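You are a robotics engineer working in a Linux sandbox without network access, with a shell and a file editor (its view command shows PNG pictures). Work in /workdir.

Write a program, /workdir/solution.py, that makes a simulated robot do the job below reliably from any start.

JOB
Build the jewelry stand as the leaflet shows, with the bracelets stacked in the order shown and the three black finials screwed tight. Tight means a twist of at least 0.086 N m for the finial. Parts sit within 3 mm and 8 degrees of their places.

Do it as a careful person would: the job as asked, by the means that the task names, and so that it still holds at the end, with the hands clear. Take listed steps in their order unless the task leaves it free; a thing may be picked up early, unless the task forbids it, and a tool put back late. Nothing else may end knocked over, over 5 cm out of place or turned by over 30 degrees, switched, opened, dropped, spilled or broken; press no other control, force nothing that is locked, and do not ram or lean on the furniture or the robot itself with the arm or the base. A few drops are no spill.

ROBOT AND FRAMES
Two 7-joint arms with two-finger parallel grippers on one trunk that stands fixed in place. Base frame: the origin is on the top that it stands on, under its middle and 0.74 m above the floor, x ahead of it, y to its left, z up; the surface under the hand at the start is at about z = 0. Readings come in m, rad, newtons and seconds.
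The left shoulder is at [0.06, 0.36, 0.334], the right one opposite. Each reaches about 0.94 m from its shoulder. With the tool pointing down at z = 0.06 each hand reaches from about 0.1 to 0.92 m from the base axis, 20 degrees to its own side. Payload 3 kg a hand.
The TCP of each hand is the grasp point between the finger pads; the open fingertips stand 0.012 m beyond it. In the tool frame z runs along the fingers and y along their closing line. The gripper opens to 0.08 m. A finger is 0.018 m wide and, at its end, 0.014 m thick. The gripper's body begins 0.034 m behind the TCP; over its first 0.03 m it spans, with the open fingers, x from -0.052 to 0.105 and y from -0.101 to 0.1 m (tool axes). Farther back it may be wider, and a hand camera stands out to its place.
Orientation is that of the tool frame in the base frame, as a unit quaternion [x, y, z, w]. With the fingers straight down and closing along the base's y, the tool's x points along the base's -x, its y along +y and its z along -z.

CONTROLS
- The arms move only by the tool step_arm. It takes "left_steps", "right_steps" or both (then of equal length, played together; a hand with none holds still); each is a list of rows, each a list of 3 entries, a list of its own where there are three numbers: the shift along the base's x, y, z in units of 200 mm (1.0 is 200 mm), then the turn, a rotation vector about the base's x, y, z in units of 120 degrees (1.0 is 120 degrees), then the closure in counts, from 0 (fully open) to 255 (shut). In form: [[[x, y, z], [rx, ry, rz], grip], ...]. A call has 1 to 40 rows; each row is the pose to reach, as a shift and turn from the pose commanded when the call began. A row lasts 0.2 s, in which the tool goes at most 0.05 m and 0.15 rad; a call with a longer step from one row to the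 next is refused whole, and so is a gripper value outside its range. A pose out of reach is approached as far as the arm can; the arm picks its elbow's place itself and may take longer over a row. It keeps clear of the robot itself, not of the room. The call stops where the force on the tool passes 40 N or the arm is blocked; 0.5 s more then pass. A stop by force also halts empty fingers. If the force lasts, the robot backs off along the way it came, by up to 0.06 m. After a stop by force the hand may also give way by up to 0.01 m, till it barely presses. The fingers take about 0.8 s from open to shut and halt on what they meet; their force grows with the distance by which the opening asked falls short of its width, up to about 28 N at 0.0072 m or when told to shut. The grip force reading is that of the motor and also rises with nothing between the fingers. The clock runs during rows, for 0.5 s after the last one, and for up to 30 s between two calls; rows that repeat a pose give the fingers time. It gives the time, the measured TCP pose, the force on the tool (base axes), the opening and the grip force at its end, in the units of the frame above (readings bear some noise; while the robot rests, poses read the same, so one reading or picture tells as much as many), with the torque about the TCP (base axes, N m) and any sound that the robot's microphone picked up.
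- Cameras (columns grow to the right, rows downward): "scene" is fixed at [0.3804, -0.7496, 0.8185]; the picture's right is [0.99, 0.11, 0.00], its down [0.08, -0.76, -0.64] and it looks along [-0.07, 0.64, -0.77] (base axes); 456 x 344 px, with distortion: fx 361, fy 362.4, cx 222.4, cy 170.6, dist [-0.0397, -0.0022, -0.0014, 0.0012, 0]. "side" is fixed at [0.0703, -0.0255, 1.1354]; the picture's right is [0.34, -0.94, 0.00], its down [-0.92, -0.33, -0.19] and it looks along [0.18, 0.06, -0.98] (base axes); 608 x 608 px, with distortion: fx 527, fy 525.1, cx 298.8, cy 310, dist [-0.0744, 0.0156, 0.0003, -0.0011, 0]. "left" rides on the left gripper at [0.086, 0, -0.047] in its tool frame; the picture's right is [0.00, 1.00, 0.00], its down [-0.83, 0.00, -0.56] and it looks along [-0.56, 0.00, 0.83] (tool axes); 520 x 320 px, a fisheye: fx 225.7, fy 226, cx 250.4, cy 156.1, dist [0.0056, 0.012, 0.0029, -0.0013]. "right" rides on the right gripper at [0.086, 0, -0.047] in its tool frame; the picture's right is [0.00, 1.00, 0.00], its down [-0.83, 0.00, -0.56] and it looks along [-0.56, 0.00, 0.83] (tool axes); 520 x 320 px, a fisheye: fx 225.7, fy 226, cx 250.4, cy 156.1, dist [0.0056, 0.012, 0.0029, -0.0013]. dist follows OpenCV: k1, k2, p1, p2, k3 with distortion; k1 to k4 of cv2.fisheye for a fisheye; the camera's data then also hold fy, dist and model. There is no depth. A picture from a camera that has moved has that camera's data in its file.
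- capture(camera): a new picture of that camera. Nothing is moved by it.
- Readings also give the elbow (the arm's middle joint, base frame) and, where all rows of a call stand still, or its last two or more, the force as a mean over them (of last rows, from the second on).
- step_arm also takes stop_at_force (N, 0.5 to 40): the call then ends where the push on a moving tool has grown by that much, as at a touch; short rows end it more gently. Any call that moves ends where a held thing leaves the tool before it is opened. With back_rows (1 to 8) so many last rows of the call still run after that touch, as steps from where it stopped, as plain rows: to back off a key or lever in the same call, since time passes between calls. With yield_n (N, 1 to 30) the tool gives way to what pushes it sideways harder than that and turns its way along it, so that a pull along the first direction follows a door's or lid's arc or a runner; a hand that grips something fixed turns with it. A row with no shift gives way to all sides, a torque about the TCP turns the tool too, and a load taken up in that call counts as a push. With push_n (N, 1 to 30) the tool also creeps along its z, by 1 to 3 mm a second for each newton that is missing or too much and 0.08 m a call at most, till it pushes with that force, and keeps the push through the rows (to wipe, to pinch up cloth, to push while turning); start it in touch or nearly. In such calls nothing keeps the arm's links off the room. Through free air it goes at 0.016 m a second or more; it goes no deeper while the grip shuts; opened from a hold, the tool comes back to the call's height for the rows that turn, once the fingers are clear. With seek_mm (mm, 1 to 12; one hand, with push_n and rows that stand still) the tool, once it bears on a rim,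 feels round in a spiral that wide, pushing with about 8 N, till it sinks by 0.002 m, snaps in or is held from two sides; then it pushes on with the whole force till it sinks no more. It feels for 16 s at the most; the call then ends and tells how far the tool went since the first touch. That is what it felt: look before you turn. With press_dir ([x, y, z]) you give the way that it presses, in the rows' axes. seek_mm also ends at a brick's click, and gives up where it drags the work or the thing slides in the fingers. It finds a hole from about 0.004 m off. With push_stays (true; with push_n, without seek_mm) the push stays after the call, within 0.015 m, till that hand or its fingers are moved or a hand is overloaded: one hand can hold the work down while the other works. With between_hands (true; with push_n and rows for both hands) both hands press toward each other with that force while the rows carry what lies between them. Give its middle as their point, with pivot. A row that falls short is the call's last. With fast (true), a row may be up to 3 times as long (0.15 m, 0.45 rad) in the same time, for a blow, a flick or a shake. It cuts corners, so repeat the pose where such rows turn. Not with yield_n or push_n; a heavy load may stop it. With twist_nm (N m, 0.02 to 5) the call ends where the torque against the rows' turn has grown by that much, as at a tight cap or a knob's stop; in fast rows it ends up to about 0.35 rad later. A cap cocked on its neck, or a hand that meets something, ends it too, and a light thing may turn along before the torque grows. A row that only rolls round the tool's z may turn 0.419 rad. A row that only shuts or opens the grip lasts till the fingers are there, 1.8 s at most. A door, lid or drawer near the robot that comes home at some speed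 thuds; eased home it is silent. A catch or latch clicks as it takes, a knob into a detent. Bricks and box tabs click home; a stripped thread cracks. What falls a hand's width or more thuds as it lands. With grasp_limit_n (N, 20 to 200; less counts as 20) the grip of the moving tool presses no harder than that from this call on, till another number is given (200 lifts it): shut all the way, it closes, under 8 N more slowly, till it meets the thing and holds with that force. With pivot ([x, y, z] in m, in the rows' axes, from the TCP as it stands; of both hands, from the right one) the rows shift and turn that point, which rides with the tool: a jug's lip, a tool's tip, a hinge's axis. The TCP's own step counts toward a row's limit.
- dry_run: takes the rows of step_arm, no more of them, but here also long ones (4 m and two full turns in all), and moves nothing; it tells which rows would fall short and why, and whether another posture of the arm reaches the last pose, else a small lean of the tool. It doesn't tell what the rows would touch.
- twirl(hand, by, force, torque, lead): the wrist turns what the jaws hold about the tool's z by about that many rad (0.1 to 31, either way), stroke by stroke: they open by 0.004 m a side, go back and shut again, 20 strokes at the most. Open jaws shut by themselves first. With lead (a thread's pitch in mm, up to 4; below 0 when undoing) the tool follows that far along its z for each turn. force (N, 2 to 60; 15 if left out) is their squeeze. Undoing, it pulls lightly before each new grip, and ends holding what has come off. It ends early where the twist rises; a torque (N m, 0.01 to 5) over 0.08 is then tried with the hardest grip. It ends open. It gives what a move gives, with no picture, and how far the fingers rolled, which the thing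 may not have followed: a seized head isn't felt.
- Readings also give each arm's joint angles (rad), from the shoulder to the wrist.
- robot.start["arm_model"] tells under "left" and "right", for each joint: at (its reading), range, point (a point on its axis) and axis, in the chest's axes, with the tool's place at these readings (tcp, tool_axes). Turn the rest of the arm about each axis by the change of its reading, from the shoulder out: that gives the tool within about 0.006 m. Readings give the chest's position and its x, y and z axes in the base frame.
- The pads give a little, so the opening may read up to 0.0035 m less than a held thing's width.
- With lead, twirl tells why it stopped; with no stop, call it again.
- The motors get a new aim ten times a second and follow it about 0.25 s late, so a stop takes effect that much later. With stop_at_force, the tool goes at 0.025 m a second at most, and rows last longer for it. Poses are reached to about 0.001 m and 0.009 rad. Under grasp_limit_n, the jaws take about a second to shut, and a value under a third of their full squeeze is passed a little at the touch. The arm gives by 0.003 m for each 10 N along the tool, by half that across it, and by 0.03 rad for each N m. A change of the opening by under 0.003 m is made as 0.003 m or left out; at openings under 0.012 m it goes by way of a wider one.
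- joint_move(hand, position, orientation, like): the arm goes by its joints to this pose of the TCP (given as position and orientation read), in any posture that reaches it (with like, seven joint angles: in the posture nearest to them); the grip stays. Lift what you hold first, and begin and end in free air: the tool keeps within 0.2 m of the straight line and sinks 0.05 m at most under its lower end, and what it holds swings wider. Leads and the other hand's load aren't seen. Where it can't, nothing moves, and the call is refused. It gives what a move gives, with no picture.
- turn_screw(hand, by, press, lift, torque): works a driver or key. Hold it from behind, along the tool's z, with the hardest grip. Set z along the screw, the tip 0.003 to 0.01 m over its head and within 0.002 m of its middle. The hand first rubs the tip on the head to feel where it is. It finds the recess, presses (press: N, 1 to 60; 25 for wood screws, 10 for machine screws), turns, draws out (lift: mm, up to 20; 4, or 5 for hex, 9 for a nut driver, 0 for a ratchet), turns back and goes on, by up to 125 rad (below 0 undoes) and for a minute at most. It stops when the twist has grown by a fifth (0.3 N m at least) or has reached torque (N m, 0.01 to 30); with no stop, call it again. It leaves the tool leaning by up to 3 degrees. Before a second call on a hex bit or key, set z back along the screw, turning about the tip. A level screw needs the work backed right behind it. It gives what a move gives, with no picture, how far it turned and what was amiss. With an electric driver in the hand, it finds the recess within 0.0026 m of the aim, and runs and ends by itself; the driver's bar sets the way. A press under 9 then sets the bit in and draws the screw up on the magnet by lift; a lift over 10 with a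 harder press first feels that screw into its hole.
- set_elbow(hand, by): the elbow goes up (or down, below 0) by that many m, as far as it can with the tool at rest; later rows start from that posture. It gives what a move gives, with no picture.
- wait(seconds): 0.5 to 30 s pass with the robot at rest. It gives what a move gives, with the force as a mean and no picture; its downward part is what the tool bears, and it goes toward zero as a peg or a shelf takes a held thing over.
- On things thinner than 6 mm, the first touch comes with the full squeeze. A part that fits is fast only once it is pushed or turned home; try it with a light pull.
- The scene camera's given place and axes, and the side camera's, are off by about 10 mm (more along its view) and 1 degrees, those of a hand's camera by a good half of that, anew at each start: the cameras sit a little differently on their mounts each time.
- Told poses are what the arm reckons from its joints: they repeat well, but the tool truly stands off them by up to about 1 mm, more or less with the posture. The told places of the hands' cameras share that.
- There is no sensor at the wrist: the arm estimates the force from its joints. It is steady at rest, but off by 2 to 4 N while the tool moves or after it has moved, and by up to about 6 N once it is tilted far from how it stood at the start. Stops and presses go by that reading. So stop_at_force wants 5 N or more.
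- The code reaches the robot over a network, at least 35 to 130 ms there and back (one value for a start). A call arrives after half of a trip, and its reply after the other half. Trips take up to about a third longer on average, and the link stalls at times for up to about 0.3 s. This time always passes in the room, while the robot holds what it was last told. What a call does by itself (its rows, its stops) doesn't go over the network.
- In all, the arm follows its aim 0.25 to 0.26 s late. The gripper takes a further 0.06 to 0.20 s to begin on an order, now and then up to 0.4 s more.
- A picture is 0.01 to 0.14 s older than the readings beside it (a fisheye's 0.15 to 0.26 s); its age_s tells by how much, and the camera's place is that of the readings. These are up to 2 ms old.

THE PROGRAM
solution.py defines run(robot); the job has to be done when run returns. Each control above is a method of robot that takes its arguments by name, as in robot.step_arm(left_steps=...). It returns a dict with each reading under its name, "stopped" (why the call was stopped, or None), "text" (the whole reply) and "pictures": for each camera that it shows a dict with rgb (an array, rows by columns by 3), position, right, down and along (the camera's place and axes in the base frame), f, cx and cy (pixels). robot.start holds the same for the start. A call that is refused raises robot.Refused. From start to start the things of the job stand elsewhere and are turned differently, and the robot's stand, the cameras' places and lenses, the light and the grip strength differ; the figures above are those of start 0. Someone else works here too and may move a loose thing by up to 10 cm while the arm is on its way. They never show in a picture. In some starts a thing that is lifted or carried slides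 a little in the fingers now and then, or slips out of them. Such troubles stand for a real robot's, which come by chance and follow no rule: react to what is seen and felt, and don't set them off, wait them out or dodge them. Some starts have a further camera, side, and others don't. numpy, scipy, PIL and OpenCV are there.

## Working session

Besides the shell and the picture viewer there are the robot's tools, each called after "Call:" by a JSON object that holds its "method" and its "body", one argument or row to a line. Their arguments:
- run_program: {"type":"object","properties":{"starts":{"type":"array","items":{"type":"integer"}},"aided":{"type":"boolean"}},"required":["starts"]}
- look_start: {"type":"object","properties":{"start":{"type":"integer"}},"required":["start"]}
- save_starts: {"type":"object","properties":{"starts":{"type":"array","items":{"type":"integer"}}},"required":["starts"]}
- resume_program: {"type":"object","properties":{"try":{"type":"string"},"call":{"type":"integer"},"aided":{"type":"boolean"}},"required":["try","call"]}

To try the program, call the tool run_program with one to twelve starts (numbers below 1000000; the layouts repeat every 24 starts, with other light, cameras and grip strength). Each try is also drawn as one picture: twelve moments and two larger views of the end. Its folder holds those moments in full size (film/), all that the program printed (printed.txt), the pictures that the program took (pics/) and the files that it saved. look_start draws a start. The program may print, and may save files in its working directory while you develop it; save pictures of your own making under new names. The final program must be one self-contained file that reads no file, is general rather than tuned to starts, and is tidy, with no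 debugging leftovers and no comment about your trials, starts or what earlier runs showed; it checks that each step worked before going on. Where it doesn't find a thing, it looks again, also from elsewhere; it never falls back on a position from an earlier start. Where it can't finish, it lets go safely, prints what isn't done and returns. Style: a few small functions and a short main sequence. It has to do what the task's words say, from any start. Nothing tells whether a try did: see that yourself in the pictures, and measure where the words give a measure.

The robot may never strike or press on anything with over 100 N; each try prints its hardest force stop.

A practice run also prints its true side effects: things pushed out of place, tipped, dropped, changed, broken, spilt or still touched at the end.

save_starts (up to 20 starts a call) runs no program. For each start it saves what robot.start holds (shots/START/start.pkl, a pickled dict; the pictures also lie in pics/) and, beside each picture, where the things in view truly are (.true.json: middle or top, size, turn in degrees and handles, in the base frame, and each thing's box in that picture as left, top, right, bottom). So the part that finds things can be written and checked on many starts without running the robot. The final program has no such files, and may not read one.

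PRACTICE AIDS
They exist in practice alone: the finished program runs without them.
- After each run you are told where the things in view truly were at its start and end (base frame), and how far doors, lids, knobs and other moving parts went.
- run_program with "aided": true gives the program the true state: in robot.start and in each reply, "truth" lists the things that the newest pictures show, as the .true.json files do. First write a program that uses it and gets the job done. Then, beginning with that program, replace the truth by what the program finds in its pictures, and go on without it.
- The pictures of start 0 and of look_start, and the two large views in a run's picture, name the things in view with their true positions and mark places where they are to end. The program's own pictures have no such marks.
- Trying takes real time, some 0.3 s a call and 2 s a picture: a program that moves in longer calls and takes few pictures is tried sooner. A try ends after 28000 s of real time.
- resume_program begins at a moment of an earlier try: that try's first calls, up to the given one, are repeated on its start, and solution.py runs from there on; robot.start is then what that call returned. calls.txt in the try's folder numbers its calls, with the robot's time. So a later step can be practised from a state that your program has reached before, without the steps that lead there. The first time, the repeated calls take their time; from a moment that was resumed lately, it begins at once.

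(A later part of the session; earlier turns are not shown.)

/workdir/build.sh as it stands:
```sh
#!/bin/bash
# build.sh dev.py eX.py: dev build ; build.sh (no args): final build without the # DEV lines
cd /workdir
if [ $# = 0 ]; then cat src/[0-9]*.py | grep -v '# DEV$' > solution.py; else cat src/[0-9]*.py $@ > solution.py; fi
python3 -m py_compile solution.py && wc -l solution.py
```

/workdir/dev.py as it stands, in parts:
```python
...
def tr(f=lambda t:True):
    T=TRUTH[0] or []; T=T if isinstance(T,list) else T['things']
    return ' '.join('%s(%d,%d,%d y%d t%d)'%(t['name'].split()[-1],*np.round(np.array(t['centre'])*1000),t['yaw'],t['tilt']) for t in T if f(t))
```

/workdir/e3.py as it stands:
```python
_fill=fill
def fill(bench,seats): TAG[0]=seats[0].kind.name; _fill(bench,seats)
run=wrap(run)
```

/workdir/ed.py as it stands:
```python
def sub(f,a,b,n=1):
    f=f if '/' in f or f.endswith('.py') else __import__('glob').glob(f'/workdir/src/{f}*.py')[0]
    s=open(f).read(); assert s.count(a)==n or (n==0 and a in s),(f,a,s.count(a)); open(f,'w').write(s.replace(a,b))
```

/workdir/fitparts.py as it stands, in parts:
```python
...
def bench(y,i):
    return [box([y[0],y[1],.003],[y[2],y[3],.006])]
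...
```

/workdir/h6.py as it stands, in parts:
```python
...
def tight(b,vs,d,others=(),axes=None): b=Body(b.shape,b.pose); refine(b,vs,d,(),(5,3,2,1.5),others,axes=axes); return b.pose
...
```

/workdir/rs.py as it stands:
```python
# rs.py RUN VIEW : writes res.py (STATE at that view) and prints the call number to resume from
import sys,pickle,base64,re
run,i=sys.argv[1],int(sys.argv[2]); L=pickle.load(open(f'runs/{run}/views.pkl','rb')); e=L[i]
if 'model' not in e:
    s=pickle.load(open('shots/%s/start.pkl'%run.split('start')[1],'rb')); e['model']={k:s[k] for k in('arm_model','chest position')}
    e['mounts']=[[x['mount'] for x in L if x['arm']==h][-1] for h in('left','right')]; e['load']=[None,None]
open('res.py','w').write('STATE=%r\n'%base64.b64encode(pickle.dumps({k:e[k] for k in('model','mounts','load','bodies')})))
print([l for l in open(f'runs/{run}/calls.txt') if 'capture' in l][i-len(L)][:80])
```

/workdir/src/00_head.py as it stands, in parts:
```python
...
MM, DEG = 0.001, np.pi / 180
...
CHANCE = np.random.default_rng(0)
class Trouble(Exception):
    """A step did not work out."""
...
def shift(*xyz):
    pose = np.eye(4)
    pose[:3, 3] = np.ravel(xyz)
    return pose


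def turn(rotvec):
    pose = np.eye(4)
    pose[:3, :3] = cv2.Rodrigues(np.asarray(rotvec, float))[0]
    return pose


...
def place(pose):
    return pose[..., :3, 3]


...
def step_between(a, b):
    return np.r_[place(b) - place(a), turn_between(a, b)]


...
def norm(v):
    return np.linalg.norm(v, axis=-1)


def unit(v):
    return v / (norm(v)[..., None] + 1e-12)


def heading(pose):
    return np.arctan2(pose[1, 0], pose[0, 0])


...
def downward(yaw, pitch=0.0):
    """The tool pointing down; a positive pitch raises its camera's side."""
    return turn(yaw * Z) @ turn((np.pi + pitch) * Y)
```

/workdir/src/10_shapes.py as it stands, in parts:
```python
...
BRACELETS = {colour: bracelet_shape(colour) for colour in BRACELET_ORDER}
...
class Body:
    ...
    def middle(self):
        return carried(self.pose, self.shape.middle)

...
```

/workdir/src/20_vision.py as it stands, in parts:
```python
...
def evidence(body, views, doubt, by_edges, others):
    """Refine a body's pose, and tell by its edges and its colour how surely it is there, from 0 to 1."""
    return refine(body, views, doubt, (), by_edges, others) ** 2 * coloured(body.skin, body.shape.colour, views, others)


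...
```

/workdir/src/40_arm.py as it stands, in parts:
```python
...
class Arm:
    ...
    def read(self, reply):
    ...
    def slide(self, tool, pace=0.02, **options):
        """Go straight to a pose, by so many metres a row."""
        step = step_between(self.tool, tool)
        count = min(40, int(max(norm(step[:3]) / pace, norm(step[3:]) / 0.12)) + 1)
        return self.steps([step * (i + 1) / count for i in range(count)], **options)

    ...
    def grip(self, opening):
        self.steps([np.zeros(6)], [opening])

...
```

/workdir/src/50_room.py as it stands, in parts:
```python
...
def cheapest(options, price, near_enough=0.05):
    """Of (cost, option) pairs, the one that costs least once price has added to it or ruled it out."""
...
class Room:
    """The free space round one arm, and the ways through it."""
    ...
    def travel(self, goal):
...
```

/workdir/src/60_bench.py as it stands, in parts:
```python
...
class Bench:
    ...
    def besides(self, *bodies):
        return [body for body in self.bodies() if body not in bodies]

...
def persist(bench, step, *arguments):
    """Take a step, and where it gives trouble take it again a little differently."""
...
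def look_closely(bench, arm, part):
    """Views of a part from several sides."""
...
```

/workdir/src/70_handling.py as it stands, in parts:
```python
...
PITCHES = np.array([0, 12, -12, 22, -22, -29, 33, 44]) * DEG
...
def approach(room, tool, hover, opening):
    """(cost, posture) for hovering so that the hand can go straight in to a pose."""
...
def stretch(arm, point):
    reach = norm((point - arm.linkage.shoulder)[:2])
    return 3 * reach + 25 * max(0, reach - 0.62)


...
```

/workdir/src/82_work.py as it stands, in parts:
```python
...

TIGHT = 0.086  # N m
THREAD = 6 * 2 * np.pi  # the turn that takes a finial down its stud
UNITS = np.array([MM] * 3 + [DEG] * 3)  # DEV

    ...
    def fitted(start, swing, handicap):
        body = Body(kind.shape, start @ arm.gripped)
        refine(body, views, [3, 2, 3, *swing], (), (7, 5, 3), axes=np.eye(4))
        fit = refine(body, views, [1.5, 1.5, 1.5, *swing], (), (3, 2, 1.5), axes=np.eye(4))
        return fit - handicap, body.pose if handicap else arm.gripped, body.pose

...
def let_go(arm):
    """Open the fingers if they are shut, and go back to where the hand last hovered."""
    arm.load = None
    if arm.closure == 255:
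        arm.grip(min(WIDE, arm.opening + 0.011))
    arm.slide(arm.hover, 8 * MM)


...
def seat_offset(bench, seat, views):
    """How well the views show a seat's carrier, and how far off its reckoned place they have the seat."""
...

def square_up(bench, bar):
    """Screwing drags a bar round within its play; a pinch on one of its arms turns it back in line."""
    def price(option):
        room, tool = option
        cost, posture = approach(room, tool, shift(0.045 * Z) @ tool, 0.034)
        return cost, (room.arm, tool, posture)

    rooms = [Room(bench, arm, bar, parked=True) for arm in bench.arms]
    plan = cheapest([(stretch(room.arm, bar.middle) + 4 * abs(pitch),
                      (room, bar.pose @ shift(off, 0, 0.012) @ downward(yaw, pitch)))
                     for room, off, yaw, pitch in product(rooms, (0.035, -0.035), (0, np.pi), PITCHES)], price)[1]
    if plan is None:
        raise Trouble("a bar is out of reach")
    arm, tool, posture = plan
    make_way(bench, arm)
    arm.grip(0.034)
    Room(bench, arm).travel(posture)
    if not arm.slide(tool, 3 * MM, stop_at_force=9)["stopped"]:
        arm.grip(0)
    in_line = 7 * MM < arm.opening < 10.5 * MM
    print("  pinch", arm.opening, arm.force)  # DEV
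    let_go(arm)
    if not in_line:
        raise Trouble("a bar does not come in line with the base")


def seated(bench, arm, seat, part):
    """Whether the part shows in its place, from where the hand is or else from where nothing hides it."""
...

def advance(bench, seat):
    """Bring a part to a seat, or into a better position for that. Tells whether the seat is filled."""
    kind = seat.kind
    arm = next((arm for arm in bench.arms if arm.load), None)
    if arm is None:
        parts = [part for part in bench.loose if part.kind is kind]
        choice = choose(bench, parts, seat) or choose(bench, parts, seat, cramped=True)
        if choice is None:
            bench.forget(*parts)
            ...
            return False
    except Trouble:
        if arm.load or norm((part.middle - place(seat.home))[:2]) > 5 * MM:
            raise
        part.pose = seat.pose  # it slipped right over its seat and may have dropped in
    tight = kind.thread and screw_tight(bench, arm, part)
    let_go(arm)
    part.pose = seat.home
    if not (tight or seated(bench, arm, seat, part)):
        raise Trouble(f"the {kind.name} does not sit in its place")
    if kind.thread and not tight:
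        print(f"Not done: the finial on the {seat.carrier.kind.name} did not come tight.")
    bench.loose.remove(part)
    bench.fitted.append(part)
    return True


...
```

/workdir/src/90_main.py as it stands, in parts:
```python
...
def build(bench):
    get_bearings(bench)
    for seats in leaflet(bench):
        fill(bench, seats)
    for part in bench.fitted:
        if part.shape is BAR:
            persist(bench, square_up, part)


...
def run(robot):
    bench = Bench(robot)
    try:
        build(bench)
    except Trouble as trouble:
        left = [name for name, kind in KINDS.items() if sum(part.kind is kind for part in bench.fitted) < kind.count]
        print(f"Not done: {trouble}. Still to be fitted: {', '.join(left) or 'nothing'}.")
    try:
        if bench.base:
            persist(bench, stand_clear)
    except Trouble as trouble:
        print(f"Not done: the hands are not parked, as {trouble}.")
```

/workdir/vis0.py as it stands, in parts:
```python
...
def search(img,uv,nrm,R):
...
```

```bash
cd /workdir; python3 - <<'E'
import glob,re,numpy as np
rows=[]
for f in sorted(glob.glob('runs/02[1-9]_*/printed.txt')):
    cur=None;peck=None;pitch=None
    for l in open(f):
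        if '##' in l: continue
        m=re.match(r'(\w+ ?\w*) (left|right) \[',l)
        if m: cur=m.group(1)
        if 'hover v' in l: pitch=l.split()[-1]
        if 'peck left' in l: peck=l.split()[2]
        if 'seated v' in l and cur and 'bracelet' in cur:
            v=np.array(re.search(r'\[([^\]]*)\]',l).group(1).split(),float)
            rows.append((np.hypot(*v[:2]),f[5:-12],cur,pitch,peck,v[:3]))
rows.sort(key=lambda r:-r[0]); print(len(rows))
for r in rows[:16]: print('%.1f'%r[0],*r[1:])
print(np.percentile([r[0] for r in rows],[50,75,90,95]))
E
```

```text
145
4.2 029_start9 teal bracelet 12 2.2 [-2.17 -3.61  0.51]
2.9 027_start66 red bracelet 12 -0.4 [-2.26  1.77  0.04]
2.4 027_start66 yellow bracelet 12 -0.1 [-1.44  1.95  0.18]
1.8 026_start27 yellow bracelet -12 0.4 [-1.76  0.01  0.35]
1.6 027_start71 red bracelet -12 0.2 [-0.7   1.4   0.36]
1.6 027_start67 teal bracelet -0 1.0 [ 1.56 -0.1   0.56]
1.5 024_start44 red bracelet 12 0.5 [-1.33 -0.65  0.16]
1.5 027_start67 red bracelet 50 -0.2 [-1.02  1.05  0.38]
1.4 021_start0 red bracelet 12 -0.2 [-0.22 -1.41  0.17]
1.3 026_start34 teal bracelet -12 0.9 [0.42 1.25 0.39]
1.3 029_start9 yellow bracelet 0 0.4 [-1.04  0.79  0.27]
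1.2 024_start46 teal bracelet 12 1.9 [-0.67  1.04  0.68]
1.2 024_start43 yellow bracelet -12 0.2 [ 1.22 -0.13  0.48]
1.2 024_start45 yellow bracelet 12 0.0 [-0.39  1.14  0.29]
1.2 026_start31 yellow bracelet -12 0.3 [-0.26 -1.17  0.35]
1.2 021_start10 yellow bracelet 0 0.7 [0.66 0.98 0.3 ]
[0.63007936 0.91350972 1.19173424 1.45650378]
```

```bash
cd /workdir; cat src/50_room.py
```

```text
# ------------------------------------------------------------------ keeping clear

FAR, RULED_OUT = 0.03, (np.inf, None)
GUARDS = 0.021, 0.036  # how far the robot keeps a hand from the near and from the far side of its body


def cheapest(options, price, near_enough=0.05):
    """Of (cost, option) pairs, the one that costs least once price has added to it or ruled it out."""
    best = np.inf, None
    for cost, option in sorted(options, key=lambda pair: pair[0]):
        if cost > best[0] - near_enough:
            break
        extra, result = price(option)
        if cost + extra < best[0]:
            best = cost + extra, result
    return best


class Room:
    """The free space round one arm, and the ways through it."""

    def __init__(self, bench, arm, without=None, parked=False):
        self.bench, self.arm, self.refused = bench, arm, []
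        standing = bench.besides(without, *(hand.load for hand in bench.arms))
        self.tree = cKDTree(np.concatenate([body.skin for body in standing]))
        self.points = self.tree.data.T.copy()
        self.guards = np.zeros(self.tree.n)
        self.guards[:len(FEET.skin)] = np.where(abs(FEET.skin - arm.linkage.shoulder)[:, 1] < 0.5, *GUARDS)
        other = bench.other(arm)
        (self.middles,), self.radii = other.balls(bench.parking(other) if parked else other.joints, BALLS)

    def hand_gap(self, tool, opening, touching_down=False):
        """The hand's distance from all things and, unless it is touching down, from the ground."""
        boxes, corners = hand_boxes(opening), carried(tool, hand_corners(opening))
        height = (corners[:, 2] - self.bench.ground(corners)).min()
        if height < MM:
            return -FAR
        near = np.all([(row > low - FAR) & (row < high + FAR)
                       for row, low, high in zip(self.points, corners.min(0), corners.max(0))], axis=0)
        points = np.float32(tool[:3, :3].T @ (np.c_[self.points[:, near], self.middles.T] - tool[:3, 3:]))
        outside = (np.maximum(low - points, points - high) for low, high in np.float32(boxes[..., None]))
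        apart = np.min([np.sqrt((by.clip(0) ** 2).sum(0)) + by.max(0).clip(max=0) for by in outside], axis=0)
        gap = (apart - np.r_[self.guards[near], self.radii]).min()
        return min(gap, FAR, FAR if touching_down else height)

    def body_gap(self, body):
        return min(FAR, self.tree.query(body.skin, distance_upper_bound=FAR)[0].min())

    def link_gaps(self, postures):
        middles, radii = self.arm.balls(postures, BALLS)
        links, hand = slice(4, len(LINK_BALLS)), slice(len(LINK_BALLS), None)
        to_things = self.tree.query(middles[:, links], distance_upper_bound=0.1 + FAR)[0] - radii[links]
        to_other = norm(middles[:, :, None] - self.middles) - self.radii - radii[:, None]
        to_itself = norm(middles[:, hand, None] - middles[:, None, :4]) - radii[:4] - radii[hand, None] + 0.02
        return np.min([to_things.min(1), to_other.min((1, 2)), to_itself.min((1, 2))], axis=0).clip(max=FAR)

    def gap(self, posture):
        """The least distance of the arm and its load from anything."""
        arm, tool = self.arm, self.arm.linkage.frames(posture)[2][0]
        gap = min(self.hand_gap(tool, arm.opening), self.link_gaps(posture)[0])
        if arm.load:
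            load = Body(arm.load.shape, tool @ arm.hold)
            gap = min(gap, self.body_gap(load), load.skin[:, 2].min() - MAT_TOP * MM)
        return gap

    def posture_for(self, tool, onward=None):
        """(strain, posture) for a pose from which the tool can go straight on to another."""
        linkage = self.arm.linkage
        postures = linkage.postures(tool)
        postures = postures[(linkage.slack(postures) > 0.04) & (twist(postures) < 1.2)]
        if len(postures):
            gaps = self.link_gaps(postures)
            strain = (postures[:, [2, 4]] ** 2).sum(1) + ramp(linkage.slack(postures), 0.3, 0) ** 2 + 1 - gaps / FAR
            for i in [i for i in np.argsort(strain) if gaps[i] > 10 * MM][:6:2]:
                passed = postures[[i]] if onward is None else linkage.followed(postures[i], onward, 3)
                if linkage.slack(passed).min() > 0.03 and self.link_gaps(passed).min() > 5 * MM:
                    return strain[i], postures[i]
        return RULED_OUT

    def passable(self, start, end, margin):
        """Whether the joints can turn evenly from one posture to another."""
        coarse = self.arm.linkage.frames(np.linspace(start, end, 9))[2]
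        ends = place(coarse[[0, -1]])
        if (any(norm(np.r_[start, end] - leg) < 0.05 for leg in self.refused)
                or place(coarse)[:, 2].min() < ends[:, 2].min() - 0.03
                or norm(place(coarse) - np.linspace(*ends, 9)).max() > 0.16):
            return False
        length = norm(np.diff(place(coarse), axis=0)).sum() + 0.12 * abs(np.diff(coarse[:, :3, :3], axis=0)).max(
            (1, 2)).sum()
        share, at_first = 0, min(margin, self.gap(start) - MM)
        while share < 1:
            gap = self.gap(start + share * (end - start))
            if gap < min(15 * MM, at_first + 0.1 * length * share, margin + 0.1 * length * (1 - share)):
                return False
            share += max(0.8 * gap, 4 * MM) / (length + 1e-6)
        return True

    def stops(self, posture):
        """Postures to pass through that hold the tool higher than this one does."""
        linkage = self.arm.linkage
        tool = linkage.frames(posture)[2][0]
        out = unit((place(tool) - linkage.shoulder) * [1, 1, 0])
        raised = [linkage.followed(posture, shift(up * Z + by * out) @ tool)[-1]
                  for up, by in product((0.06, 0.15, 0.27), (0, 0.07, 0.15, -0.12))]
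        high = [np.array([side, back, 0, bend, 0, np.pi - bend - back, posture[6]])
                for side, (back, bend) in product((0, 0.6), ((-0.5, 2.3), (-0.3, 1.8)))]
        return [q for q in raised + high if linkage.slack(q) > 0.03 and self.gap(q) > 15 * MM]

    def way_out(self, posture, margin):
        """Postures that lead by small steps from a tight spot up into free air, untwisting the arm."""
        linkage, stops = self.arm.linkage, [posture]
        for step in CHANCE.normal([0, 0, 0.03, 0, 0, 0], [0.03, 0.03, 0.02, 0.12, 0.12, 0.2], (150, 6)):
            tool = linkage.frames(stops[-1])[2][0]
            untwisted = stops[-1] * (1 - 0.3 * CHANCE.random() * np.isin(range(7), (2, 4)))
            onward = linkage.followed(untwisted, nudged(tool, step), 2)[-1]
            if (tool[2, 3] < 0.42 and linkage.slack(onward) > 0.04 and twist(onward) < max(1.2, twist(stops[-1]))
                    and self.gap(onward) > margin / 0.7 and self.passable(stops[-1], onward, margin)):
                stops.append(onward)
        return stops[1:]

    def chain(self, stops, margin):
        """The shortest clear chain of these postures from the second to the first, if there is one."""
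        lengths, clear = norm(stops[:, None] - stops) + 0.3, set()
        while True:
            onward, chain = dijkstra(lengths, indices=0, return_predecessors=True)[1], [1]
            if onward[1] < 0:
                return None
            while chain[-1]:
                a, b = chain[-1], onward[chain[-1]]
                if (a, b) not in clear and not self.passable(stops[a], stops[b], margin):
                    lengths[a, b] = lengths[b, a] = np.inf
                    break
                clear.add((a, b))
                chain.append(b)
            else:
                return stops[chain[1:]]

    def route(self, goal):
        start = self.arm.joints
        stops, margin = [goal, start], max(0, 0.7 * min(self.gap(start), self.gap(goal)) - MM)
        for more in (lambda _: [], self.stops, *[lambda posture: self.way_out(posture, margin)] * 5):
            stops += more(start) + more(goal)
            chain = self.chain(np.array(stops), margin)
            if chain is not None:
                return chain
        raise Trouble(f"the {self.arm.name} arm has no clear way")

    def go(self, posture):
        """Turn the joints evenly to a posture, or else lead the tool the same way. Tells whether either can be done."""
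        arm, linkage, led = self.arm, self.arm.linkage, self.arm.joints[None]
        way = linkage.frames(np.linspace(arm.joints, posture, int(5 * abs(posture - arm.joints).max()) + 2))[2][1:]
        try:
            arm.swing(posture)
        except Refusal:
            for tool in way:
                led = np.r_[led, linkage.followed(led[-1], tool, 2)[-1:]]
            print("  !! refused", arm.name, arm.joints, posture, led[-1])  # DEV
            gaps = self.link_gaps(led)
            if abs(led[-1] - posture)[3:].max() > 0.6 or linkage.slack(led[1:]).min() < 0 or gaps.min() < min(0, gaps[0]):
                return False
            for tool in way:
                if arm.slide(tool)["stopped"] or not arm.is_at(tool):
                    break
        finally:
            arm.hover = arm.tool
        if not arm.is_at(way[-1]):
            print("  !! short", step_between(arm.tool, way[-1]) / UNITS)  # DEV
            raise Trouble(f"the {arm.name} arm stopped on its way")
        return True

    def travel(self, goal):
        while goal is not None and len(self.refused) < 12:
            for posture in self.route(goal):
                if not self.go(posture):
                    self.refused.append(np.r_[self.arm.joints, posture])
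                    break
            else:
                return
        raise Trouble(f"the {self.arm.name} arm cannot get there")
```

```bash
cd /workdir; cat src/60_bench.py
```

```text
# ------------------------------------------------------------------ finding things

LEVEL = [0.003, 0.003, 0.003]  # doubt in height, roll and pitch of what lies flat


class Bench:
    """The two arms and all that is known to stand round them."""

    def __init__(self, robot):
        self.arms = [Arm(robot, "left"), Arm(robot, "right")]
        self.mat = self.base = None
        self.leaflets, self.loose, self.fitted = [], [], []
        self.letdowns = []  # spots where a part seemed to lie but could not be had
        self.whim = 0  # chance in the choice of views and grasps, so that a second try differs from the first

    def other(self, arm):
        return self.arms[arm is self.arms[0]]

    def parking(self, arm):
        """The posture in which an arm waits: high over its end of the mat, its shoulder clear of the posts."""
        aside = np.clip(arm.linkage.mirror * self.mat.middle[1] - 0.11, -0.3, 0) / 0.35
        sockets = carried(self.base.pose, np.array([(*at, 0) for at in SOCKETS.values()]) * MM)
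        aside += (0.25 - aside) * ramp(norm((sockets - arm.linkage.shoulder)[:, :2]).min(), 0.28, 0.23)
        return np.array([aside, -0.8, 0, 2.3, 0, 1.5, 0])

    def fixtures(self):
        return [Body(FEET, np.eye(4)), Body(RACKS, self.mat.pose), Body(WALLS, self.mat.pose)] + self.leaflets

    def bodies(self):
        return self.fixtures() + [self.base] + self.loose + self.fitted

    def besides(self, *bodies):
        return [body for body in self.bodies() if body not in bodies]

    def forget(self, *parts):
        self.loose = [part for part in self.loose if part not in parts]
        self.letdowns += [part.middle for part in parts]

    def upright(self, part):
        """The pose in which a part would stand flat where it is."""
        pose = shift(*part.middle[:2], 0) @ turn(heading(part.pose) * Z)
        return shift(self.ground(carried(pose, part.shape.skin)).max() * Z) @ pose

    def level_under(self, body, margin):
        return np.ptp(self.ground(body.skin + margin * unit((body.skin - body.middle) * [1, 1, 0]))) == 0

    def ground(self, points):
        """The height of the table, or of the mat, rack or slab, under each point."""
        height = 0
        for pose, shape in ((self.mat.pose, MAT), (self.mat.pose, RACKS), (self.base.pose, SLAB)):
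            spots = carried(inv(pose), points)[..., :2]
            for low, high in (solid.bounds for solid in shape.solids):
                height = np.maximum(height, (high[2] + pose[2, 3]) * ((spots > low[:2]) & (spots < high[:2])).all(-1))
        return height


def persist(bench, step, *arguments):
    """Take a step, and where it gives trouble take it again a little differently."""
    for bench.whim in (0, 0.7, 1.4):
        try:
            return step(bench, *arguments)
        except Trouble as trouble:
            print(f"Trying again: {trouble}.")
    return step(bench, *arguments)


def make_way(bench, arm):
    other = bench.other(arm)
    if abs(other.joints - bench.parking(other)).max() > 0.15:
        Room(bench, other).travel(bench.parking(other))


def look_at(bench, arm, point, distance, yaw, pitch, baseline=0.0, body=None):
    """Take a view of a point from about that side, or two views a baseline apart."""
    room, others = Room(bench, arm), bench.besides(body)

    def ends(tool):
        return [tool @ shift(0, side * baseline, 0) for side in (-0.5, 0.5)]

    def price(tool):
        if min(room.hand_gap(end, WIDE) for end in (tool, *ends(tool))) < 0.018:
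            return RULED_OUT
        hidden = sum(other.hides(place(end @ arm.mount), body.skin[::9]).mean()
                     for other, end in product(others, ends(tool))) if body else 0
        strain, posture = room.posture_for(*ends(tool))
        return (strain + 5 * hidden, posture) if posture is not None and room.gap(posture) > 0.01 else RULED_OUT

    options = []
    for turned, tipped, farther in product(np.arange(-6, 6) * 0.52, np.arange(-3, 4) * 0.2, (0, 0.05, 0.11)):
        tool = downward(yaw + turned, pitch + tipped)
        options.append((abs(turned) + 2 * abs(tipped) + 25 * farther + bench.whim * CHANCE.random(),
                        shift(point - carried(tool @ arm.mount, (distance + farther) * Z)) @ tool))
    room.travel(cheapest(options, price)[1])
    if arm.closure and not arm.load:
        arm.grip(WIDE)
    views = [arm.look()]
    if baseline:
        arm.slide(arm.tool @ shift(0, baseline, 0), 0.04)
        arm.hover = arm.tool
        views.append(arm.look())
    return views


def find_mat(bench, views):
    score, pose = footprint_matches(floor_map(views, "mat", 0.006, []), MAT, np.eye(4), np.arange(-5, 6) * 0.07, 1)[0]
    if score < 0.25:
        raise Trouble("the mat is not in view")
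    bench.mat = Body(MAT, pose)
    refine(bench.mat, views, [30, 30, *LEVEL, 5], (12, 8, 5, 3), ())


def find_base(bench, views):
    floor = floor_map(views, "marble", 0.024, bench.fixtures())
    score, pose = footprint_matches(floor, SLAB, np.eye(4), np.arange(36) * 5 * DEG, 1)[0]
    if score < 0.3:
        raise Trouble("the base is not in view")
    slab = Body(SLAB, shift(0, 0, MAT_TOP * MM) @ pose)
    refine(slab, views, [30, 30, *LEVEL, 5], (10, 6, 4), ())
    return fit_base(views, slab.pose)


def fit_base(views, pose):
    """The base that fits a slab at this pose, whichever way round it stands."""
    ways = [Body(BASE, pose @ turn(angle * Z)) for angle in (0, np.pi)]
    return max(ways, key=lambda base: refine(base, views, [5, 5, 1, 1, 1, 2]))


def follow_base(bench, views):
    """Find out whether the base has been moved, and with it all that it carries."""
    def fit(base):
        return refine(base, views, [3, 3, *LEVEL, 1], (), (4, 3, 2, 1.5))

    old, found = bench.base.pose, find_base(bench, views).pose
    stayed, moved = Body(BASE, old), Body(BASE, nudged(old, step_between(old, found) * [1, 1, 0, 0, 0, 1]))
    gain = fit(moved) - fit(stayed)
    print("  base gain %.2f" % gain, step_between(old, moved.pose) / UNITS)  # DEV
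    if gain > 0.1:
        for body in [bench.base, *bench.fitted]:
            body.pose = moved.pose @ inv(old) @ body.pose


def find_leaflet(bench, views):
    def sheet(along):
        return Body(LEAFLET, bench.mat.pose @ shift(0.165, along, 0))

    strip = np.linspace([0.01, 0, 0.02], [0.08, 0, 0.14], 12)
    spots = np.arange(-0.55, 0.55, 0.01)
    white = [coloured(carried(sheet(along).pose, strip), "marble", views) - 0.3 for along in spots]
    leaflet = sheet(spots[np.convolve(white, np.ones(43), "same").argmax()])
    fit = refine(leaflet, views, [20, 30, 2, 0.01, 1, 5], (16, 10, 6, 4), ())
    print("leaflet %.2f" % fit, step_between(bench.mat.pose, leaflet.pose) / ([MM] * 3 + [DEG] * 3))  # DEV
    if fit < 0.1:
        raise Trouble("the leaflet is not in view")
    return leaflet


def find_standing_posts(bench, views):
    """Tell which post stands in which slot of the holder, by where the brass ends."""
    def fit(post):
        under, over = (coloured(carried(post.pose, 2 * post.shape.middle + np.outer(heights, MM * Z)), "brass", views)
                       for heights in (range(-45, -10, 3), range(8, 30, 3)))
        return under - over

    posts = [[Part(KINDS[f"{size} post"], bench.mat.pose @ shift(np.r_[slot, MAT_TOP] * MM)) for slot in HOLDER_SLOTS]
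             for size in POST_LENGTHS]
    fits = np.array([[fit(post) for post in row] for row in posts])
    return [posts[i][j] for i, j in zip(*linear_sum_assignment(-fits)) if fits[i, j] > 0.3]


def find_lying(bench, views, kind, count):
    """The parts of a kind that lie on the table, the surest first."""
    others = bench.bodies()
    rest = turn(np.pi / 2 * Y * (kind.turns == 4))
    height = min(0.02, np.ptp(carried(rest, kind.shape.skin)[:, 2]) / 2 + 0.003)
    floor = floor_map(views, kind.shape.colour, height + 0.02 * (bench.ground(FLOOR_POINTS) > 0.02), others)
    floor *= (abs(FLOOR - bench.mat.middle[:2] + [0.04, 0]) < [0.33, 0.6]).all(-1) & (FLOOR[..., 0] > 0.07)
    found = []
    yaws = [0] if kind.turns == ROUND else np.arange(24) * 7.5 * DEG
    for score, pose in footprint_matches(floor, kind.shape, rest, yaws, count + 2):
        part = Part(kind, shift(0, 0, bench.ground(carried(pose, kind.shape.middle))) @ pose)
        score *= refine(part, views, [5, 5, 4, 3, 3, 5], (5, 3, 2), (), others)
        doubts = (sum(norm(spot - part.middle) < 0.02 for spot in bench.letdowns)
                  + sum(norm(other.skin - part.middle).min() < 0.014 for other in bench.loose + bench.fitted))
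        if score > 0.05:
            found.append((score * 0.4 ** doubts * refine(part, views, [3] * 6, (), (2, 1.5, 1), others), part))
    return [part for _, part in sorted(found, key=lambda f: -f[0])[:count]]


def first_look(bench):
    """Find the mat and the base from high up. Till the posts and the leaflet are found, give them ample room."""
    aside = 0.05 * bench.whim * CHANCE.choice((-1, 1))
    for arm in bench.arms:
        arm.slide(shift(-0.02, 0, 0.38 - arm.tool[2, 3]) @ arm.tool, 0.04)
        arm.slide(shift(0.37, arm.tool[1, 3] + aside, 0.36 + 0.04 * bench.whim) @ downward(0, 34 * DEG), 0.04)
    views = [arm.look() for arm in bench.arms]
    find_mat(bench, views)
    bench.base = find_base(bench, views)
    bench.loose = [Part(KINDS["tall post"], bench.mat.pose @ shift(np.r_[slot, 20] * MM)) for slot in HOLDER_SLOTS]
    bench.leaflets = [Body(LEAFLET, bench.mat.pose @ shift(0.15, along, 0)) for along in (-0.2, 0.2)]


def calibrate(bench, arm):
    """Find how the camera truly sits on the hand, from views of the base from several sides."""
    make_way(bench, arm)
    views = [look_at(bench, arm, bench.base.middle, distance, arm.linkage.mirror * yaw * DEG, pitch * DEG)[0]
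             for distance, yaw, pitch in [(0.3, 0, 34), (0.24, -50, 5), (0.22, 45, 20), (0.26, 110, 0), (0.26, 190, 25)]]
    slab, mount = Body(SLAB, bench.base.pose), arm.mount
    refine(slab, views, [20, 20, 2, 2, 2, 5], (16, 10, 6, 4), (), mount=True)
    bench.base = fit_base(views, slab.pose)
    fit = refine(bench.base, views, [20, 20, 5, 3, 3, 5], (), (4, 3, 2, 2, 1.5), mount=True)
    print("calibrated", arm.name, fit, place(arm.mount) * 1000, bench.base.middle * 1000, lean(bench.base.pose) / DEG)  # DEV
    if fit < 0.4:
        arm.mount = mount
        bench.base = find_base(bench, views[-1:])
        raise Trouble(f"the {arm.name} camera's views of the base do not agree")
    return views


def look_around(bench):
    """Views of the whole table, and of the holder from its side."""
    views = []
    for arm in bench.arms[::-1]:
        make_way(bench, arm)
        for along in (0.1, 0.4):
            views += look_at(bench, arm, bench.mat.middle - [0.06, arm.linkage.mirror * along, 0], 0.33, 0, 30 * DEG)
    for yaw in (-0.3, 0.3):
        views += look_at(bench, arm, carried(bench.mat.pose, np.r_[HOLDER_SLOTS[1], 110] * MM), 0.3, yaw, 0)
    return views


def take_stock(bench, views):
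    """Forget the loose parts that are gone from their spots, and find all that are missing."""
    def missing(kind):
        return kind.count - sum(part.kind is kind for part in bench.fitted + bench.loose)

    def stays(part):
        if part.fallen:
            part.pose, part.fallen = bench.upright(part), False
            return evidence(part, views, [3, 3, *LEVEL, 3], (3, 2, 1.5), bench.besides(part)) > 0.15
        held = any(arm.load is part for arm in bench.arms)
        return held or coloured(part.skin, part.shape.colour, views, bench.besides(part)) > 0.25

    print("  stock", *("%s %.2f" % (p.kind.name[:4], coloured(p.skin, p.shape.colour, views, bench.besides(p))) for p in bench.loose))  # DEV
    bench.loose = list(filter(stays, bench.loose))
    bench.loose += [post for post in find_standing_posts(bench, views) if missing(post.kind)]
    for kind in filter(missing, KINDS.values()):
        bench.loose += find_lying(bench, views, kind, missing(kind))


def survey(bench, views):
    views = views + look_around(bench)
    refine(bench.mat, views, [10, 10, *LEVEL, 2], (6, 4, 3), (), bench.bodies())
    bench.leaflets, bench.loose = [find_leaflet(bench, views)], []
    take_stock(bench, views)


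def get_bearings(bench):
    persist(bench, first_look)
    views = [view for arm in bench.arms for view in persist(bench, calibrate, arm)]
    refine(bench.mat, views, [10, 10, *LEVEL, 2], (8, 6, 4), (), bench.bodies())
    persist(bench, survey, views)


def rests(part):
    """The turns in which a part may have come to rest."""
    if part.kind.turns == 4:
        now = shift(-place(part.pose)) @ part.pose
        return [now, turn(np.pi * Z) @ now]
    if part.kind.name == "bar":
        tilts = [angle * DEG * X for angle in (30, -30, 90, -90, 180)]
    else:
        angles = {"finial": (30, 90), "cone": (100,), "column": (90,)}.get(part.kind.name, (25,))
        tilts = [angle * DEG * turn(k * np.pi / 4 * Z)[:3, 0] for angle, k in product(angles, range(8))]
    return [turn(heading(part.pose) * Z) @ turn(tilt) for tilt in [0 * X] + tilts]


def settle(bench, part, views):
    """Fit a part closely, trying each way in which it may rest. Gives the share of its edges found."""
    fits, others = [], bench.besides(part)
    if part.kind.turns == 4 and lean(part.pose) < 0.3:
        return refine(part, views, [3, 3, 1, 0.5, 0.5, 3], (), (4, 3, 2, 1.5), others)
    for rest in rests(part):
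        body = Body(part.shape, shift(part.middle) @ rest @ shift(-part.shape.middle))
        refine(body, views, [10, 10, 6, 2, 2, 6], (12, 7), (), others)
        fit = refine(body, views, [5, 5, 5, 12, 12, 8], (4, 3), (2, 2, 1.5), others)
        afloat = np.percentile(body.skin[:, 2] - bench.ground(body.skin), 2)
        unlikely = 30 * max(0, -afloat - 2 * MM) + 0.1 * ramp(afloat, 3 * MM, 8 * MM) + 0.02 * lean(body.pose)
        fits.append((fit - unlikely, body.pose))
    fit, part.pose = max(fits, key=lambda f: f[0])
    flat = Body(part.shape, bench.upright(part))
    print("  settle v%d fit %.2f lean %.1f off flat %.1f" % (views[0].index, fit, lean(part.pose) / DEG, norm(flat.skin - part.skin).max() / MM), part.middle / MM)  # DEV
    if norm(flat.skin - part.skin).max() < (8 if bench.level_under(flat, 2 * MM) else 2.5) * MM:
        height = flat.pose[2, 3]
        refine(flat, views, [3, 3, 1, *LEVEL[1:], 3], (), (3, 2, 1.5), others)
        part.pose = shift((height - flat.pose[2, 3]) * Z) @ flat.pose
    return fit


def look_closely(bench, arm, part):
    """Views of a part from several sides."""
    away = part.middle - arm.linkage.shoulder
    yaw, distance = np.arctan2(away[1], away[0]), 0.12 + 0.7 * part.shape.radius + part.shape.middle[2]
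    views = look_at(bench, arm, part.middle, distance, yaw, 0, 0.1, part)
    if part.kind.small:
        views += look_at(bench, arm, part.middle, distance, heading(arm.tool) + np.pi - 1.3 * np.sign(yaw), 0.2, 0.1, part)
    return views


def inspect(bench, arm, part):
    if settle(bench, part, look_closely(bench, arm, part)) < 0.35:
        bench.forget(part)
        raise Trouble(f"the {part.kind.name} is not where it was")
```

```bash
cd /workdir; cat ed.py; cp -r src good029; python3 - <<'E'
from ed import sub
s=open('src/82_work.py').read()
a=s.index('def square_up'); b=s.index('def advance')
new='''def misfit(bench, seat, part, views):
    """How far to the side of its place the views show a part, or None if they do not show it there."""
    fit, offset = seat_offset(bench, seat, views)
    seen = Body(part.shape, shift(offset) @ seat.home)
    sure = evidence(seen, views, [3, 3, 0.7 + seat.kind.thread, 1, 1, 5], (6, 4, 3, 2, 1.5), bench.besides(part))
    off = place(seen.pose - seat.home) - offset
    print("  seated v%d sure %.2f" % (views[0].index, sure), step_between(shift(offset) @ seat.home, seen.pose) / UNITS, tr(lambda t: norm(t["centre"] - seen.middle) < 0.009))  # DEV
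    return off * [1, 1, 0] if fit > 0.35 and sure > 0.11 and norm(off) < 7 * MM else None


def check_seat(bench, arm, seat, part):
    """See a part in its place, from where the hand is or else from where nothing hides it. Gives its misfit."""
    for look in (lambda: [arm.look()], lambda: look_closely(bench, arm, part)):
        off = misfit(bench, seat, part, look())
        if off is not None:
            return off
    raise Trouble(f"the {part.kind.name} does not sit in its place")


def reach_for(bench, part, options, opening):
    """Bring a hand down to the best of these (cost, tool) poses at a fitted part. Gives its arm."""
    def price(option):
        room, tool = option
        cost, posture = approach(room, tool, shift(0.045 * Z) @ tool, opening)
        return cost, (room.arm, tool, posture)

    rooms = [Room(bench, arm, part, parked=True) for arm in bench.arms]
    plan = cheapest([(cost + stretch(room.arm, part.middle) + bench.whim * CHANCE.random(), (room, tool))
                     for room, (cost, tool) in product(rooms, options)], price)[1]
    if plan is None:
        raise Trouble(f"the fitted {part.kind.name} is out of reach")
    arm, tool, posture = plan
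    make_way(bench, arm)
    arm.grip(opening)
    Room(bench, arm).travel(posture)
    if arm.slide(tool, 3 * MM, stop_at_force=9)["stopped"]:
        let_go(arm)
        raise Trouble(f"the fingers met something on their way down to the fitted {part.kind.name}")
    return arm


def centre(bench, arm, seat, bracelet):
    """A bracelet has much play on the column; the fingertips push it to the middle."""
    def beside(angle, pitch):
        return (shift(place(seat.home) + 0.011 * Z) @ turn(angle * Z) @ shift((bracelet.kind.width / 2 + 7) * MM * X)
                @ downward(np.pi * (pitch < 0), pitch) @ shift(-0.009 * np.sign(pitch), 0, -0.012))

    for _ in range(3):
        make_way(bench, arm)
        off = misfit(bench, seat, bracelet, look_closely(bench, arm, bracelet))
        if off is None:
            break
        if norm(off) < CENTRED:
            return
        options = [(4 * abs(aside) + abs(pitch), beside(np.arctan2(off[1], off[0]) + aside, pitch))
                   for aside, pitch in product(np.arange(-5, 6) * 0.2, PITCHES[1:6])]
        arm = reach_for(bench, bracelet, options, 0.014)
        start = arm.tool
        arm.slide(shift(7.5 * MM * unit(place(seat.home - start) * [1, 1, 0])) @ start, 1.5 * MM, stop_at_force=7)
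        arm.slide(start, 4 * MM)
        let_go(arm)
    raise Trouble(f"the {bracelet.kind.name} does not show in the middle of the column")


def square_up(bench, bar):
    """Screwing drags a bar round within its play; a pinch on one of its arms turns it back in line."""
    arm = reach_for(bench, bar, [(4 * abs(pitch), bar.pose @ shift(off, 0, 0.012) @ downward(yaw, pitch))
                                 for off, yaw, pitch in product((0.035, -0.035), (0, np.pi), PITCHES)], 0.034)
    arm.grip(0)
    in_line = 7 * MM < arm.opening < 10.5 * MM
    print("  pinch", arm.opening, arm.force)  # DEV
    let_go(arm)
    if not in_line:
        raise Trouble("a bar does not come in line with the base")


'''
s=s[:a]+new+s[b:]
open('src/82_work.py','w').write(s)
sub('82','''    if not (tight or seated(bench, arm, seat, part)):
        raise Trouble(f"the {kind.name} does not sit in its place")
    if kind.thread and not tight:
        print(f"Not done: the finial on the {seat.carrier.kind.name} did not come tight.")
    bench.loose.remove(part)
    bench.fitted.append(part)
    return True
''','''    off = 0 if tight else norm(check_seat(bench, arm, seat, part))
    bench.loose.remove(part)
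    bench.fitted.append(part)
    if kind.thread and not tight:
        print(f"Not done: the finial on the {seat.carrier.kind.name} did not come tight.")
    if kind.shape in BRACELETS.values() and off > CENTRED:
        attempt(bench, centre, arm, seat, part)
    return True
''')
sub('82','''TIGHT = 0.086  # N m
''','''TIGHT = 0.086  # N m
CENTRED = 1.8 * MM  # how far off the column's middle a bracelet is left alone
''')
sub('60','''def make_way(bench, arm):''','''def attempt(bench, step, *arguments):
    """Persist with a step on which no other depends, and say so if it does not work out."""
    try:
        persist(bench, step, *arguments)
    except Trouble as trouble:
        print(f"Not done: {trouble}.")


def make_way(bench, arm):''')
sub('90','persist(bench, square_up, part)','attempt(bench, square_up, part)')
sub('90','''    try:
        if bench.base:
            persist(bench, stand_clear)
    except Trouble as trouble:
        print(f"Not done: the hands are not parked, as {trouble}.")
''','''    if bench.base:
        attempt(bench, stand_clear)
''')
E
cat > e9.py <<'E'
# test: bracelets are put on 3.7 mm off; stop after the bracelets
_ta=take_aim; _R=np.random.default_rng()
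def take_aim(bench,arm,seat):
    g=_ta(bench,arm,seat)
    if g is not None and 'bracelet' in seat.kind.name:
        a=_R.uniform(0,6.28); print('CHECK off by',np.round(3.7*turn(a*Z)[:2,0],1),'base angle %.0f'%(((a-heading(bench.base.pose))/DEG+180)%360-180)); g=shift(3.7*MM*turn(a*Z)[:3,0])@g
    return g
_lf=leaflet
def leaflet(bench):
    for i,s in zip(range(4),_lf(bench)): yield s
_ce=centre
def centre(bench,arm,seat,b):
    try: _ce(bench,arm,seat,b)
    finally: print('CHECK after',tr(lambda t:'bracelet' in t['name'] and norm((t['centre']-b.middle)[:2])<.02))
E
grep -n "^class Shape" -A3 src/10_shapes.py; ./build.sh dev.py e9.py e3.py
```

```text
def sub(f,a,b,n=1):
    f=f if '/' in f or f.endswith('.py') else __import__('glob').glob(f'/workdir/src/{f}*.py')[0]
    s=open(f).read(); assert s.count(a)==n or (n==0 and a in s),(f,a,s.count(a)); open(f,'w').write(s.replace(a,b))
36:class Shape:
37-    """Convex pieces of one colour and the rims on them. Where the pieces are fused, only the rims show."""
38-
39-    def __init__(self, colour, pieces, rims=(), step=1.5, fused=False):
1881 solution.py
```

```bash
cd /workdir; grep -c 'def centre\|def attempt\|def reach_for' src/*.py | grep -v ':0'; tail -22 solution.py | head -8
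```

```text
src/60_bench.py:1
src/82_work.py:2
    return b
def said(r): return ' | '.join(l for l in r['text'].split('\n') if not l.startswith(('left_','right_','time_s','chest')))[:400]
def tr(f=lambda t:True):
    T=TRUTH[0] or []; T=T if isinstance(T,list) else T['things']
    return ' '.join('%s(%d,%d,%d y%d t%d)'%(t['name'].split()[-1],*np.round(np.array(t['centre'])*1000),t['yaw'],t['tilt']) for t in T if f(t))
# test: bracelets are put on 3.7 mm off; stop after the bracelets
_ta=take_aim; _R=np.random.default_rng()
def take_aim(bench,arm,seat):
```

Call:
{"method": "run_program", "body": {
  "starts": [9,6,17,18],
  "aided": true
}}

```text
start 9: the program ran to its end; ended at 576 s after 380 calls; force stops 0; side effects: none; picture: runs/030_start9/film.png
truly, at the start (base frame, m): marble base middle [0.346, -0.05, 0.026], turned -90.0 degrees; bracelet column middle [0.466, -0.196, 0.042], turned -87.0 degrees; resin bracelet middle [0.199, -0.402, 0.012], turned 161.0 degrees; resin bracelet middle [0.264, -0.269, 0.014], turned 33.0 degrees; resin bracelet middle [0.401, -0.343, 0.014], turned -54.0 degrees; ring cone middle [0.452, 0.051, 0.035], turned 140.0 degrees; ring cone middle [0.399, 0.144, 0.035], turned 165.0 degrees; earring cup middle [0.46, -0.08, 0.015], turned -2.0 degrees; tall brass post middle [0.441, 0.205, 0.111], turned -90.0 degrees; necklace bar middle [0.222, 0.163, 0.015], turned -46.0 degrees; medium brass post middle [0.441, 0.26, 0.091], turned -90.0 degrees; necklace bar middle [0.48, 0.327, 0.015], turned 39.0 degrees; short brass post middle [0.441, 0.15, 0.071], turned -90.0 degrees; necklace bar middle [0.226, 0.045, 0.015], turned 79.0 degrees; finial middle [0.226, 0.388, 0.012], turned -73.0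 degrees; finial middle [0.295, 0.247, 0.018], turned 78.0 degrees
truly, at the end (base frame, m): marble base middle [0.346, -0.05, 0.026], turned -90.0 degrees; bracelet column middle [0.32, 0.038, 0.06], turned -65.0 degrees; resin bracelet middle [0.32, 0.035, 0.032], turned 158.0 degrees; resin bracelet middle [0.32, 0.038, 0.048], turned -102.0 degrees; resin bracelet middle [0.32, 0.037, 0.064], turned 6.0 degrees; ring cone middle [0.314, -0.038, 0.053], turned -144.0 degrees; ring cone middle [0.314, -0.086, 0.053], turned -88.0 degrees; earring cup middle [0.319, -0.147, 0.027], turned 62.0 degrees; tall brass post middle [0.441, 0.205, 0.111], turned -90.0 degrees; necklace bar middle [0.222, 0.163, 0.015], turned -46.0 degrees; medium brass post middle [0.441, 0.26, 0.091], turned -90.0 degrees; necklace bar middle [0.48, 0.327, 0.015], turned 39.0 degrees; short brass post middle [0.441, 0.15, 0.071], turned -90.0 degrees; necklace bar middle [0.226, 0.045, 0.015], turned 79.0 degrees; finial middle [0.226, 0.388, 0.012], turned -73.0 degrees; finial middle [0.295, 0.247, 0.018], turned 78.0 degrees

start 6: the program ran to its end; ended at 595 s after 387 calls; force stops 0; side effects: none; picture: runs/030_start6/film.png
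truly, at the start (base frame, m): marble base middle [0.252, 0.108, 0.026], turned 90.0 degrees; bracelet column middle [0.407, -0.121, 0.042], turned 178.0 degrees; resin bracelet middle [0.236, -0.23, 0.014], turned -90.0 degrees; resin bracelet middle [0.11, -0.215, 0.008], turned -92.0 degrees; resin bracelet middle [0.332, -0.221, 0.014], turned -173.0 degrees; ring cone middle [0.43, 0.252, 0.035], turned 11.0 degrees; ring cone middle [0.302, -0.11, 0.035], turned 166.0 degrees; earring cup middle [0.389, -0.001, 0.015], turned -123.0 degrees; tall brass post middle [0.391, 0.355, 0.111], turned -90.0 degrees; necklace bar middle [0.301, 0.551, 0.009], turned -178.0 degrees; medium brass post middle [0.391, 0.41, 0.091], turned -90.0 degrees; necklace bar middle [0.297, 0.362, 0.021], turned 31.0 degrees; short brass post middle [0.391, 0.3, 0.071], turned -90.0 degrees; necklace bar middle [0.461, 0.463, 0.009], turned -98.0 degrees; finial middle [0.193, 0.55, 0.012], turned 11.0 degrees; finial middle [0.379, 0.472, 0.018], turned -80.0 degrees
truly, at the end (base frame, m): marble base middle [0.252, 0.108, 0.026], turned 90.0 degrees; bracelet column middle [0.278, 0.02, 0.06], turned -104.0 degrees; resin bracelet middle [0.277, 0.021, 0.032], turned -10.0 degrees; resin bracelet middle [0.277, 0.021, 0.048], turned -121.0 degrees; resin bracelet middle [0.278, 0.02, 0.064], turned -160.0 degrees; ring cone middle [0.284, 0.144, 0.053], turned -172.0 degrees; ring cone middle [0.284, 0.096, 0.053], turned -163.0 degrees; earring cup middle [0.281, 0.206, 0.027], turned 176.0 degrees; tall brass post middle [0.391, 0.355, 0.111], turned -90.0 degrees; necklace bar middle [0.301, 0.551, 0.009], turned -178.0 degrees; medium brass post middle [0.391, 0.41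, 0.091], turned -90.0 degrees; necklace bar middle [0.297, 0.362, 0.021], turned 31.0 degrees; short brass post middle [0.391, 0.3, 0.071], turned -90.0 degrees; necklace bar middle [0.461, 0.463, 0.009], turned -98.0 degrees; finial middle [0.193, 0.55, 0.012], turned 11.0 degrees; finial middle [0.379, 0.472, 0.018], turned -80.0 degrees

start 17: the program ran to its end; ended at 544 s after 345 calls; force stops 0; side effects: none; picture: runs/030_start17/film.png
truly, at the start (base frame, m): marble base middle [0.346, 0.05, 0.026], turned -90.0 degrees; bracelet column middle [0.365, -0.172, 0.042], turned 36.0 degrees; resin bracelet middle [0.286, -0.28, 0.014], turned -90.0 degrees; resin bracelet middle [0.217, -0.176, 0.014], turned 71.0 degrees; resin bracelet middle [0.481, -0.31, 0.014], turned 81.0 degrees; ring cone middle [0.476, 0.113, 0.035], turned -104.0 degrees; ring cone middle [0.466, 0.054, 0.035], turned -142.0 degrees; earring cup middle [0.464, -0.025, 0.015], turned -90.0 degrees; tall brass post middle [0.441, 0.305, 0.111], turned -90.0 degrees; necklace bar middle [0.229, 0.235, 0.015], turned -2.0 degrees; medium brass post middle [0.441, 0.36, 0.091], turned -90.0 degrees; necklace bar middle [0.258, 0.47, 0.013], turned 156.0 degrees; short brass post middle [0.441, 0.25, 0.071], turned -90.0 degrees; necklace bar middle [0.38, 0.361, 0.02], turned -116.0 degrees; finial middle [0.199, 0.333, 0.012], turned -15.0 degrees; finial middle [0.243, 0.081, 0.018], turned 111.0 degrees
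truly, at the end (base frame, m): marble base middle [0.346, 0.05, 0.026], turned -90.0 degrees; bracelet column middle [0.32, 0.138, 0.06], turned 153.0 degrees; resin bracelet middle [0.319, 0.138, 0.032], turned 120.0 degrees; resin bracelet middle [0.32, 0.137, 0.048], turned -78.0 degrees; resin bracelet middle [0.319, 0.138, 0.064], turned -11.0 degrees; ring cone middle [0.314, 0.014, 0.053], turned -162.0 degrees; ring cone middle [0.314, 0.062, 0.053], turned 142.0 degrees; earring cup middle [0.319, -0.047, 0.027], turned -32.0 degrees; tall brass post middle [0.441, 0.305, 0.111], turned -90.0 degrees; necklace bar middle [0.229, 0.235, 0.015], turned -2.0 degrees; medium brass post middle [0.441, 0.36, 0.091], turned -90.0 degrees; necklace bar middle [0.258, 0.47, 0.013], turned 156.0 degrees; short brass post middle [0.441, 0.25, 0.071], turned -90.0 degrees; necklace bar middle [0.38, 0.361, 0.02], turned -116.0 degrees; finial middle [0.199, 0.333, 0.012], turned -15.0 degrees; finial middle [0.243, 0.081, 0.018], turned 111.0 degrees

start 18: the program ran to its end; ended at 626 s after 417 calls; force stops 0; side effects: none; picture: runs/030_start18/film.png
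truly, at the start (base frame, m): marble base middle [0.346, 0.15, 0.026], turned -90.0 degrees; bracelet column middle [0.409, -0.069, 0.042], turned -52.0 degrees; resin bracelet middle [0.286, -0.18, 0.014], turned -90.0 degrees; resin bracelet middle [0.144, -0.138, 0.008], turned 38.0 degrees; resin bracelet middle [0.455, -0.208, 0.014], turned -161.0 degrees; ring cone middle [0.399, 0.342, 0.035], turned 18.0 degrees; ring cone middle [0.485, 0.018, 0.035], turned -173.0 degrees; earring cup middle [0.464, 0.075, 0.015], turned -90.0 degrees; tall brass post middle [0.441, 0.405, 0.111], turned -90.0 degrees; necklace bar middle [0.221, 0.318, 0.015], turned 87.0 degrees; medium brass post middle [0.441, 0.46, 0.091], turned -90.0 degrees; necklace bar middle [0.337, 0.559, 0.014], turned 87.0 degrees; short brass post middle [0.441, 0.35, 0.071], turned -90.0 degrees; necklace bar middle [0.314, 0.406, 0.015], turned -169.0 degrees; finial middle [0.432, 0.511, 0.018], turned -136.0 degrees; finial middle [0.21, 0.491, 0.016], turned 79.0 degrees
truly, at the end (base frame, m): marble base middle [0.346, 0.15, 0.026], turned -90.0 degrees; bracelet column middle [0.32, 0.239, 0.06], turned 9.0 degrees; resin bracelet middle [0.32, 0.236, 0.032], turned -59.0 degrees; resin bracelet middle [0.32, 0.238, 0.048], turned 37.0 degrees; resin bracelet middle [0.32, 0.238, 0.064], turned -23.0 degrees; ring cone middle [0.314, 0.114, 0.053], turned 69.0 degrees; ring cone middle [0.314, 0.162, 0.053], turned 172.0 degrees; earring cup middle [0.319, 0.051, 0.027], turned -130.0 degrees; tall brass post middle [0.441, 0.405, 0.111], turned -90.0 degrees; necklace bar middle [0.221, 0.318, 0.015], turned 87.0 degrees; medium brass post middle [0.441, 0.46, 0.091],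 turned -90.0 degrees; necklace bar middle [0.337, 0.559, 0.014], turned 87.0 degrees; short brass post middle [0.441, 0.35, 0.071], turned -90.0 degrees; necklace bar middle [0.314, 0.406, 0.015], turned -169.0 degrees; finial middle [0.432, 0.511, 0.018], turned -136.0 degrees; finial middle [0.209, 0.491, 0.016], turned 79.0 degrees
```

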